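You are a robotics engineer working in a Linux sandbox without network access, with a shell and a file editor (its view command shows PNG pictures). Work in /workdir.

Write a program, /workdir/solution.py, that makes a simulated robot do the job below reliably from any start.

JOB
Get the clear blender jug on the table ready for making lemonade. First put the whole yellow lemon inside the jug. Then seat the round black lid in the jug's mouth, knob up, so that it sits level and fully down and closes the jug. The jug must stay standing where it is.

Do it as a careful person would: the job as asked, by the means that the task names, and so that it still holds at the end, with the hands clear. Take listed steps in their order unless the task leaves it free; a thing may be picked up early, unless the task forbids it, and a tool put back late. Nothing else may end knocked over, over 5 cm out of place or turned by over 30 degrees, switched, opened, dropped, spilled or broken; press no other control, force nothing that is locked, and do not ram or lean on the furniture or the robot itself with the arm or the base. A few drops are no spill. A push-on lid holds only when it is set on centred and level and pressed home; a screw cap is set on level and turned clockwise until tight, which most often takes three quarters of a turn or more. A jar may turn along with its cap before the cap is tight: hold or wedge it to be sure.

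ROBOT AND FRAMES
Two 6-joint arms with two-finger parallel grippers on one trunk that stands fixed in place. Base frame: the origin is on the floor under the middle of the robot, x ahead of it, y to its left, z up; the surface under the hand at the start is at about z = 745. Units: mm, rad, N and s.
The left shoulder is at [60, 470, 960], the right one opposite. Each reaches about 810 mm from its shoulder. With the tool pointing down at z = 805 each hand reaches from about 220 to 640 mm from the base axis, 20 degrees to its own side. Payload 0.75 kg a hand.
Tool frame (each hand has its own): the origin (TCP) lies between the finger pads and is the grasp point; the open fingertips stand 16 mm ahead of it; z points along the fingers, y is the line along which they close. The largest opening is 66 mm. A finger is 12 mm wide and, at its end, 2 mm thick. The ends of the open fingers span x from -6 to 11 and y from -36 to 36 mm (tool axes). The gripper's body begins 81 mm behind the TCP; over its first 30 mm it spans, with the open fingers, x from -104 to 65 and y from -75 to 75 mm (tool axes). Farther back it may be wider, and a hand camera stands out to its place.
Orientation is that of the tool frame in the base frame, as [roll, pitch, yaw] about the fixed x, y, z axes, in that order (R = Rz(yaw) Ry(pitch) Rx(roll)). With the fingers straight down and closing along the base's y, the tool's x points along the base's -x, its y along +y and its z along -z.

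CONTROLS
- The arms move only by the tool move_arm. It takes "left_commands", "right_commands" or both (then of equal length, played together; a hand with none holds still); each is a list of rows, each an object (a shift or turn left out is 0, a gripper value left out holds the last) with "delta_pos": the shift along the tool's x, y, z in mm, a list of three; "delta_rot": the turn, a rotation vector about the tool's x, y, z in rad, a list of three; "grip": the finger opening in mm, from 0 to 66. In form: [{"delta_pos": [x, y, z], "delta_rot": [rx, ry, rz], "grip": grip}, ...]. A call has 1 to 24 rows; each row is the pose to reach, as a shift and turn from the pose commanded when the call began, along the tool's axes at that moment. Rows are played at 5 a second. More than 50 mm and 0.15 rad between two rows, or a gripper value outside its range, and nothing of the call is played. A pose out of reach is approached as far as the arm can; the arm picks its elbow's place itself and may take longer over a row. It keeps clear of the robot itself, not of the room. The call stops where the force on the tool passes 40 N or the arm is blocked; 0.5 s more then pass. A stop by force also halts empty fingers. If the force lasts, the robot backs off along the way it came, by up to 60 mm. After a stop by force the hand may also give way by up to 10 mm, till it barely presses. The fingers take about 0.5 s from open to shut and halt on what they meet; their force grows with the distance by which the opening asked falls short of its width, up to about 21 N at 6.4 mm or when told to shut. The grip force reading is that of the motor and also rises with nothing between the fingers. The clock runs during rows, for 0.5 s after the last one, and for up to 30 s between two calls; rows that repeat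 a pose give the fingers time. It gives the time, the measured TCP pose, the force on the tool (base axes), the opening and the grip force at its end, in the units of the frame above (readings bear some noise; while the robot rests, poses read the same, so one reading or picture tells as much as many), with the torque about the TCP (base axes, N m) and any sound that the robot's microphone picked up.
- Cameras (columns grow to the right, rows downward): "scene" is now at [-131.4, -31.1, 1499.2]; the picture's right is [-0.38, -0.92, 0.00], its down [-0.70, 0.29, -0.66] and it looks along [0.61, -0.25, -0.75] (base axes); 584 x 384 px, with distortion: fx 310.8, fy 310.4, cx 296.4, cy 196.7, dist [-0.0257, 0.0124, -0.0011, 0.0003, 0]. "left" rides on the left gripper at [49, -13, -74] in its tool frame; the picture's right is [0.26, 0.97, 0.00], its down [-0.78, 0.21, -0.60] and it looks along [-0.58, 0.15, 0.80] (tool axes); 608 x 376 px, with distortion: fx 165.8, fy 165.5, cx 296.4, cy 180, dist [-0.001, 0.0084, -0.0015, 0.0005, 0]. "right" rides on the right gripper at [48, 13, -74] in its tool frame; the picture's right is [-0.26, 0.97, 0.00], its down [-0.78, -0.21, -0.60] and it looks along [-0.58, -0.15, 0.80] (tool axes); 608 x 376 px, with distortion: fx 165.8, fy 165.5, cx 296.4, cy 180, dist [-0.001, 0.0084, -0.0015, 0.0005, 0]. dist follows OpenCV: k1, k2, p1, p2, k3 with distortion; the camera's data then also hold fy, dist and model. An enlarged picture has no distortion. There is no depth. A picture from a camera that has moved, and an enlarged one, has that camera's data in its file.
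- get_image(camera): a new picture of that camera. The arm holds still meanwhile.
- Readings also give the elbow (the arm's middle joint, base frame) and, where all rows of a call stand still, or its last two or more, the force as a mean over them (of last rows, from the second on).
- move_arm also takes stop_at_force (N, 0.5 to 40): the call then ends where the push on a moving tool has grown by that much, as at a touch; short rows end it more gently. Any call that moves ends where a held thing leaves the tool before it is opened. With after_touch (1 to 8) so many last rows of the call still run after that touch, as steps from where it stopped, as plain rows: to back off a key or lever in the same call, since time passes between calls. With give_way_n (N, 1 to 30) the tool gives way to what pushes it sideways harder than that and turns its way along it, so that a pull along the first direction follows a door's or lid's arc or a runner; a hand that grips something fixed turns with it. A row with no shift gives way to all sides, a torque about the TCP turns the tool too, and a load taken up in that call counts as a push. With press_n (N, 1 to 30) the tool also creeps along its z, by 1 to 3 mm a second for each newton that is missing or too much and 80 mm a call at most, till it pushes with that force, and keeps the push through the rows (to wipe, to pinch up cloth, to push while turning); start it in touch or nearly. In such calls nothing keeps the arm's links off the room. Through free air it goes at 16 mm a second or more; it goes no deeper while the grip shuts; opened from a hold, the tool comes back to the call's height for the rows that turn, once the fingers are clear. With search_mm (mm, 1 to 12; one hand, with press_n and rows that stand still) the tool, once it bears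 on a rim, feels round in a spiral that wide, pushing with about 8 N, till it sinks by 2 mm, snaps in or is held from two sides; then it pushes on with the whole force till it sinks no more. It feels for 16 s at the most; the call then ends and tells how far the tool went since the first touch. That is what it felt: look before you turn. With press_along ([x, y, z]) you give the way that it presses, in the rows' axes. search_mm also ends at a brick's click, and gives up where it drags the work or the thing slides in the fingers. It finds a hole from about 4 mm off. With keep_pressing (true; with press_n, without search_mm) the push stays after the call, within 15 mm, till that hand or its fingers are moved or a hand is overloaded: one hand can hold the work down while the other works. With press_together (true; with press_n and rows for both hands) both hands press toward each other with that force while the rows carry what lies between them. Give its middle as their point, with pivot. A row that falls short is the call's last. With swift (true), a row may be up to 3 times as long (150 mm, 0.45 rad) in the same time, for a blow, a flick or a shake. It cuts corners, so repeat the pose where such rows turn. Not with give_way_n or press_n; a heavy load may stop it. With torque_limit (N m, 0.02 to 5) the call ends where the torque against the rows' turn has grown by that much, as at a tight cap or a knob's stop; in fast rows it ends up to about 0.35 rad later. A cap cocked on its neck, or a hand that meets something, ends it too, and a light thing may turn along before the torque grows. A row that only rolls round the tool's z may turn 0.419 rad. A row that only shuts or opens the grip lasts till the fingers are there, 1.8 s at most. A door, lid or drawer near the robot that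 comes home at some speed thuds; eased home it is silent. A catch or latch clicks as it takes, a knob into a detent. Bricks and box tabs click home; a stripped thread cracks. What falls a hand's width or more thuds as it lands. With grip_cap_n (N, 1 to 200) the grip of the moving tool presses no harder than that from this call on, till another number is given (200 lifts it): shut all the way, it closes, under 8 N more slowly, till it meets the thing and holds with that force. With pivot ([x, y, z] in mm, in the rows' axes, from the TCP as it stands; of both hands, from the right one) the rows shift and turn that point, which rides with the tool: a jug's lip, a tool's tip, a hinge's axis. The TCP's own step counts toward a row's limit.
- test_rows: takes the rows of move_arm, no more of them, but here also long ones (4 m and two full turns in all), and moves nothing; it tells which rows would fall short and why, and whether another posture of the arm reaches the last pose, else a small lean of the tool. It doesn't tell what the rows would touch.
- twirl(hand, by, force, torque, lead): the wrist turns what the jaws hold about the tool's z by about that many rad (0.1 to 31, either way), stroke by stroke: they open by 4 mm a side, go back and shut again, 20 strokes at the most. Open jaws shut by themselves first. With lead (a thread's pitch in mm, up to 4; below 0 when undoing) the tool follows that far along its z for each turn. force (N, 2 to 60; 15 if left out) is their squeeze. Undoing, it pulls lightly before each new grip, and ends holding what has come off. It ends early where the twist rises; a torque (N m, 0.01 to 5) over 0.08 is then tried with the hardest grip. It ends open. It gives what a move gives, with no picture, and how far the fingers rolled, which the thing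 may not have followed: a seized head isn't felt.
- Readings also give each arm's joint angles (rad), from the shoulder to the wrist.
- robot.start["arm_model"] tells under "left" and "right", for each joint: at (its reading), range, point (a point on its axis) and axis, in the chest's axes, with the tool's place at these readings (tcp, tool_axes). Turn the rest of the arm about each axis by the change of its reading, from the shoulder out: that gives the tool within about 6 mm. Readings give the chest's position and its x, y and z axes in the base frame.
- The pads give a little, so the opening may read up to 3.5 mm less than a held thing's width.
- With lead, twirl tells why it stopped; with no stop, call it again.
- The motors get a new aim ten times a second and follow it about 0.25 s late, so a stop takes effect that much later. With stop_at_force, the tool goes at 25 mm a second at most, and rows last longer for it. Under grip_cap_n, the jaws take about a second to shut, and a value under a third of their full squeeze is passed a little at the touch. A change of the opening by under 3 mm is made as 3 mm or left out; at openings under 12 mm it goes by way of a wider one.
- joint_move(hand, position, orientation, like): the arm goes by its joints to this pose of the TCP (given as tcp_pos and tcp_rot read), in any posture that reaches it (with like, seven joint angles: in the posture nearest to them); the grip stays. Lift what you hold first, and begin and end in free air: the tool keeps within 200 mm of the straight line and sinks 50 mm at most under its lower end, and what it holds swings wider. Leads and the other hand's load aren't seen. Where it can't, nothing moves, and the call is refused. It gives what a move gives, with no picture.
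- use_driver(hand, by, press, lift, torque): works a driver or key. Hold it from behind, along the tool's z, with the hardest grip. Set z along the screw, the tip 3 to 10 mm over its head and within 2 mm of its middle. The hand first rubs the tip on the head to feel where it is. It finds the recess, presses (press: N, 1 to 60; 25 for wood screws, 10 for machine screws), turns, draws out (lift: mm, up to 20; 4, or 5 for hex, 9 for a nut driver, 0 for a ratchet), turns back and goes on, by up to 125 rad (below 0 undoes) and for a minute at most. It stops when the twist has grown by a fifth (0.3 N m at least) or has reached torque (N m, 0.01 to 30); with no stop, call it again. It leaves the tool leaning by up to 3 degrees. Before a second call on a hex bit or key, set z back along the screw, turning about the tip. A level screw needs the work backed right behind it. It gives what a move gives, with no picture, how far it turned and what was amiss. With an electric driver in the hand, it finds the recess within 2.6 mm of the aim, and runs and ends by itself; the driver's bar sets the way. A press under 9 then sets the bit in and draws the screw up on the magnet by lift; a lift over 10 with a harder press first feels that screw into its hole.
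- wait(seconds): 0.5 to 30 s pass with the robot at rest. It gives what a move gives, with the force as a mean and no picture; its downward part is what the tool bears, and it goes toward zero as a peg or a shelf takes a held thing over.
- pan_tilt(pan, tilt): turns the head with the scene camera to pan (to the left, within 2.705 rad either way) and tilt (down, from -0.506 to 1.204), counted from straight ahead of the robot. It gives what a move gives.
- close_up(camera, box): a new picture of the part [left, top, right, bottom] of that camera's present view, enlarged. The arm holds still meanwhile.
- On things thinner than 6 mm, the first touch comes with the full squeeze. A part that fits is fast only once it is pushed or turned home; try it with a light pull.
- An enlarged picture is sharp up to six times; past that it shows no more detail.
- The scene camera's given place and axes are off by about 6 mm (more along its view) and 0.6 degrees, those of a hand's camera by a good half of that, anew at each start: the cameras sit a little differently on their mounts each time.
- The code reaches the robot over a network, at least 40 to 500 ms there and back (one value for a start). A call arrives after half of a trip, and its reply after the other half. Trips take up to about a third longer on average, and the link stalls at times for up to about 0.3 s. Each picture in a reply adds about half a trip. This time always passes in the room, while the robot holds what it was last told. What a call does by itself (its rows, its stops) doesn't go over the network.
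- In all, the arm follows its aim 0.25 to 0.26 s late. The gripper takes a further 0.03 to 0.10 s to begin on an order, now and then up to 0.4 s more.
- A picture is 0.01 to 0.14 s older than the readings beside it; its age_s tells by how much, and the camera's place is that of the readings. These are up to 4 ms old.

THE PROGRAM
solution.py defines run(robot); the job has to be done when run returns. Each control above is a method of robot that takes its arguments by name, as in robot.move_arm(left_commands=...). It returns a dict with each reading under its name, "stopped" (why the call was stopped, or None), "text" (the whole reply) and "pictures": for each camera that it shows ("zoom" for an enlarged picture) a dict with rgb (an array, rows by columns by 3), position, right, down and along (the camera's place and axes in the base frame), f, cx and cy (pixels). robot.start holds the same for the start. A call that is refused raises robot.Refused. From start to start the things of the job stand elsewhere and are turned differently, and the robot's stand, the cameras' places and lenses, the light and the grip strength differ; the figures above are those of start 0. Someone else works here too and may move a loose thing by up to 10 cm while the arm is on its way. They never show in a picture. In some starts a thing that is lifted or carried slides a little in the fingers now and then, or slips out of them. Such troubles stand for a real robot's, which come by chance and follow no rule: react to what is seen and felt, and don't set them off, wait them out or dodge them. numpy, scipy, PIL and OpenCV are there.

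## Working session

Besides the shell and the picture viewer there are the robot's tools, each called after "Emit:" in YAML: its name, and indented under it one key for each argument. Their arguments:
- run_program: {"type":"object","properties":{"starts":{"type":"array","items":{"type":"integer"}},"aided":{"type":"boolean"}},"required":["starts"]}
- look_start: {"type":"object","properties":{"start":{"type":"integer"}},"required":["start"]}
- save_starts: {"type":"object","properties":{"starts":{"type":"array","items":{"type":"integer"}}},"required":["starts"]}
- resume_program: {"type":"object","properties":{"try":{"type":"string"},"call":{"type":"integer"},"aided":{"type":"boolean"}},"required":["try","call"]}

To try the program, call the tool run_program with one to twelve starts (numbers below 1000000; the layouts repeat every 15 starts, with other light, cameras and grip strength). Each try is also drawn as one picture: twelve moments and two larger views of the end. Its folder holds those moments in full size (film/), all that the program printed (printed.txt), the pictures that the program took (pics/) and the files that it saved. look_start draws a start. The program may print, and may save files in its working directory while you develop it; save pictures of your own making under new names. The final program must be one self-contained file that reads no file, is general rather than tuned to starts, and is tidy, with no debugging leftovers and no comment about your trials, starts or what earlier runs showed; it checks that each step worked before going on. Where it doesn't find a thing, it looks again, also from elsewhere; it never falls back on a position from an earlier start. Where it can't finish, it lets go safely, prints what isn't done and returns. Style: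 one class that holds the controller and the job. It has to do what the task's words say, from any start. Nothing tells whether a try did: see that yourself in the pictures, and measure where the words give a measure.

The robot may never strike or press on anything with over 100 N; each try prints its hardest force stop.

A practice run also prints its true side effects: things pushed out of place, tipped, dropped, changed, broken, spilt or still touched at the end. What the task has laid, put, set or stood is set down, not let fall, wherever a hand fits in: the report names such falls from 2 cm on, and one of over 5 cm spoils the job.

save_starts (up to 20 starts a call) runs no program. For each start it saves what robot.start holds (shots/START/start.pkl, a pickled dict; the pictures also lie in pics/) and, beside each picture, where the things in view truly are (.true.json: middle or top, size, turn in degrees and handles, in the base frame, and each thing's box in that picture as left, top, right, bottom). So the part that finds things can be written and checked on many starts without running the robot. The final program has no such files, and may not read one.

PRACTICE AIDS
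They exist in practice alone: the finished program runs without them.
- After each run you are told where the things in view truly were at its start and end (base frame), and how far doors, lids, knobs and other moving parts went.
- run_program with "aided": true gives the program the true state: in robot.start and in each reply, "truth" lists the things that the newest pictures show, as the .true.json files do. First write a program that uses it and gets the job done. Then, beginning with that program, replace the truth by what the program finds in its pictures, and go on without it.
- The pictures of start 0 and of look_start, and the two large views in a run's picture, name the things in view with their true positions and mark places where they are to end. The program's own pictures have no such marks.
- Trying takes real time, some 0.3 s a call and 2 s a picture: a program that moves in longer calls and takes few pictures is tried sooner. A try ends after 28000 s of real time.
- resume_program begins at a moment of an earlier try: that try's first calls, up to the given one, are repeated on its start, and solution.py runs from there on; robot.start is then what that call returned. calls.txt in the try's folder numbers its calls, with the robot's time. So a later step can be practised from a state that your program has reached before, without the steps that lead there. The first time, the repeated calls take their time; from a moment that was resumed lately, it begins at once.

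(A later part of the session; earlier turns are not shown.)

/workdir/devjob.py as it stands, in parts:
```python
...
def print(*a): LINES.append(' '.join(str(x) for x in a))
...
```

View /tmp/ends.png

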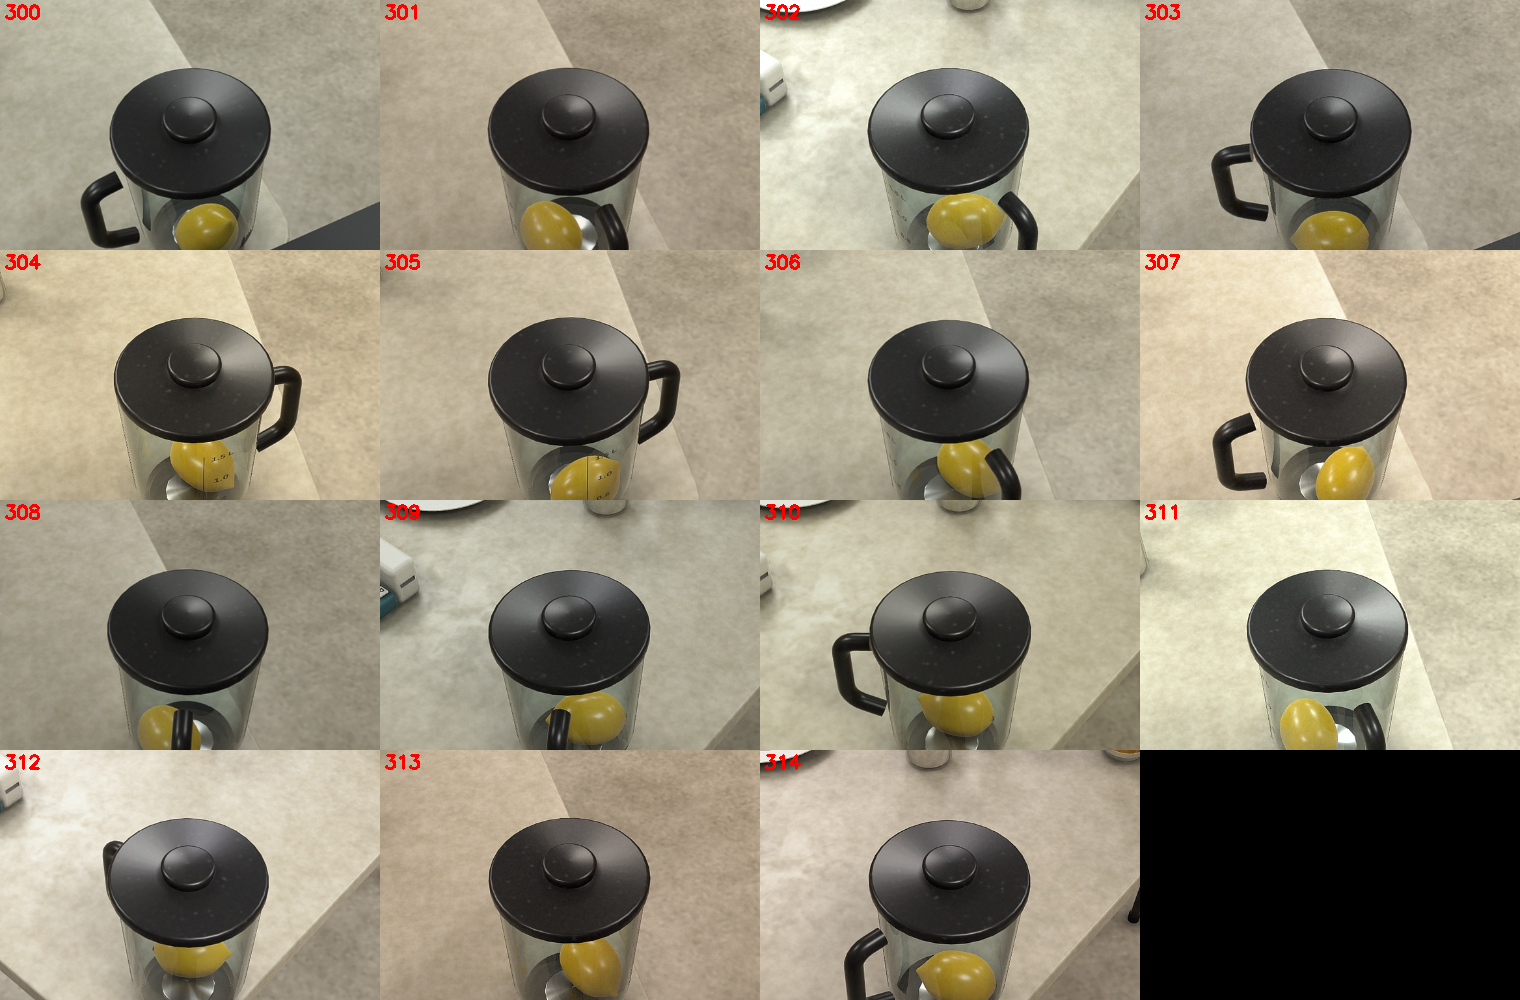

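```bash
cd /workdir && cmp solution.py final_v3.py && cmp solution.py runs/024_start314/solution.py && echo same; python3 - <<'E'
import cv2,numpy as np,glob,re
rows=[]
for s in (302,309,310,307):
    fs=[f for f in sorted(glob.glob(f'runs/023_start{s}/pics/*.png')) if 'zoom' not in f and '000_' not in f]
    groups=[]
    for i,f in enumerate(fs):
        k='scene' in f
        if groups and groups[-1][0]==k: groups[-1][1].append(f)
        else: groups.append((k,[f]))
    hand=[i for i,g in enumerate(groups) if not g[0]]
    i=hand[1]
    pick=[groups[i-1][1][-1],groups[i][1][-2],groups[i][1][-1],groups[i+1][1][-1]]
    print(s,[p.split('/')[-1] for p in pick])
    rows.append(np.hstack([cv2.putText(cv2.resize(cv2.imread(p),(420,270)),f'{s} '+p.split('/')[-1],(4,18),0,0.55,(0,0,255),2) for p in pick]))
cv2.imwrite('/tmp/retry.png',np.vstack(rows))
E
awk 'NR>=104 && NR<=126' runs/023_start307/calls.txt | tr '\n' ';'; echo; tail -48 runs/023_start306/calls.txt | tr '\n' ';'
```

```text
same
302 ['087_scene.png', '101_right.png', '105_right.png', '125_scene.png']
309 ['093_scene.png', '108_right.png', '112_right.png', '132_scene.png']
310 ['096_scene.png', '111_right.png', '119_right.png', '139_scene.png']
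307 ['086_scene.png', '110_right.png', '113_right.png', '139_scene.png']
104 119.2 s move_arm;105 121.2 s move_arm;106 123.9 s move_arm;107 125.2 s move_arm;108 128.3 s move_arm;109 129.6 s move_arm;110 133.1 s move_arm;111 134.5 s pan_tilt;112 134.7 s get_image;113 134.9 s close_up;114 136.7 s pan_tilt;115 136.8 s get_image;116 137.2 s close_up;117 138.7 s pan_tilt;118 138.9 s get_image;119 139.2 s close_up;120 139.5 s get_image;121 141.0 s pan_tilt;122 141.2 s get_image;123 141.5 s close_up;124 144.3 s move_arm;125 145.6 s move_arm;126 149.7 s move_arm;
111 124.8 s move_arm;112 126.1 s pan_tilt;113 126.3 s get_image;114 126.5 s close_up;115 128.1 s move_arm;116 129.4 s move_arm;117 130.7 s move_arm;118 130.8 s get_image;119 131.0 s close_up;120 132.6 s move_arm;121 133.9 s move_arm;122 135.2 s move_arm;123 135.3 s get_image;124 135.5 s close_up;125 136.9 s move_arm;126 138.2 s move_arm;127 139.4 s move_arm;128 140.7 s move_arm;129 141.9 s move_arm;130 143.2 s move_arm;131 143.3 s get_image;132 143.6 s close_up;133 144.9 s move_arm;134 146.2 s move_arm;135 147.5 s move_arm;136 147.7 s get_image;137 148.0 s close_up;138 149.6 s move_arm;139 151.2 s move_arm;140 152.7 s move_arm;141 154.2 s move_arm;142 155.6 s move_arm;143 155.8 s get_image;144 156.0 s close_up;145 157.8 s move_arm;146 158.0 s get_image;147 158.2 s close_up;148 159.4 s move_arm;149 161.8 s move_arm;150 163.3 s move_arm;151 164.8 s move_arm;152 167.1 s move_arm;153 168.4 s move_arm;154 169.6 s move_arm;155 170.9 s move_arm;156 175.9 s move_arm;157 176.1 s get_image;158 176.3 s close_up;
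```

View /tmp/retry.png

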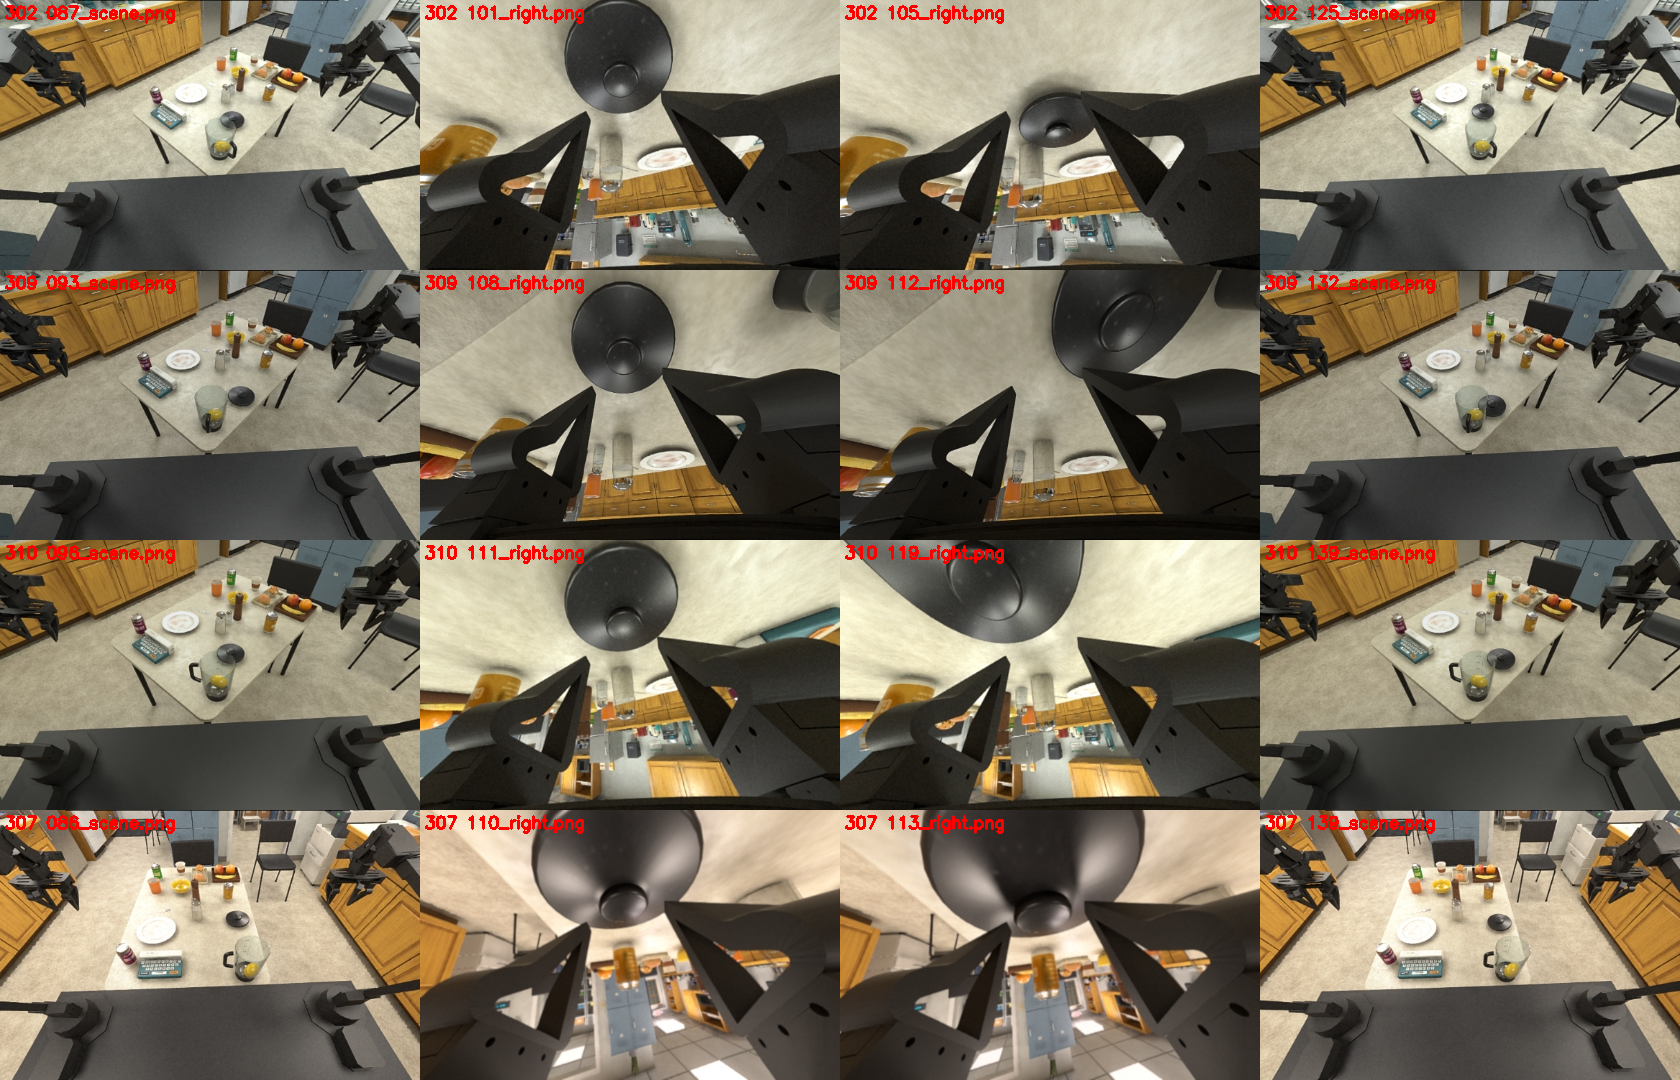

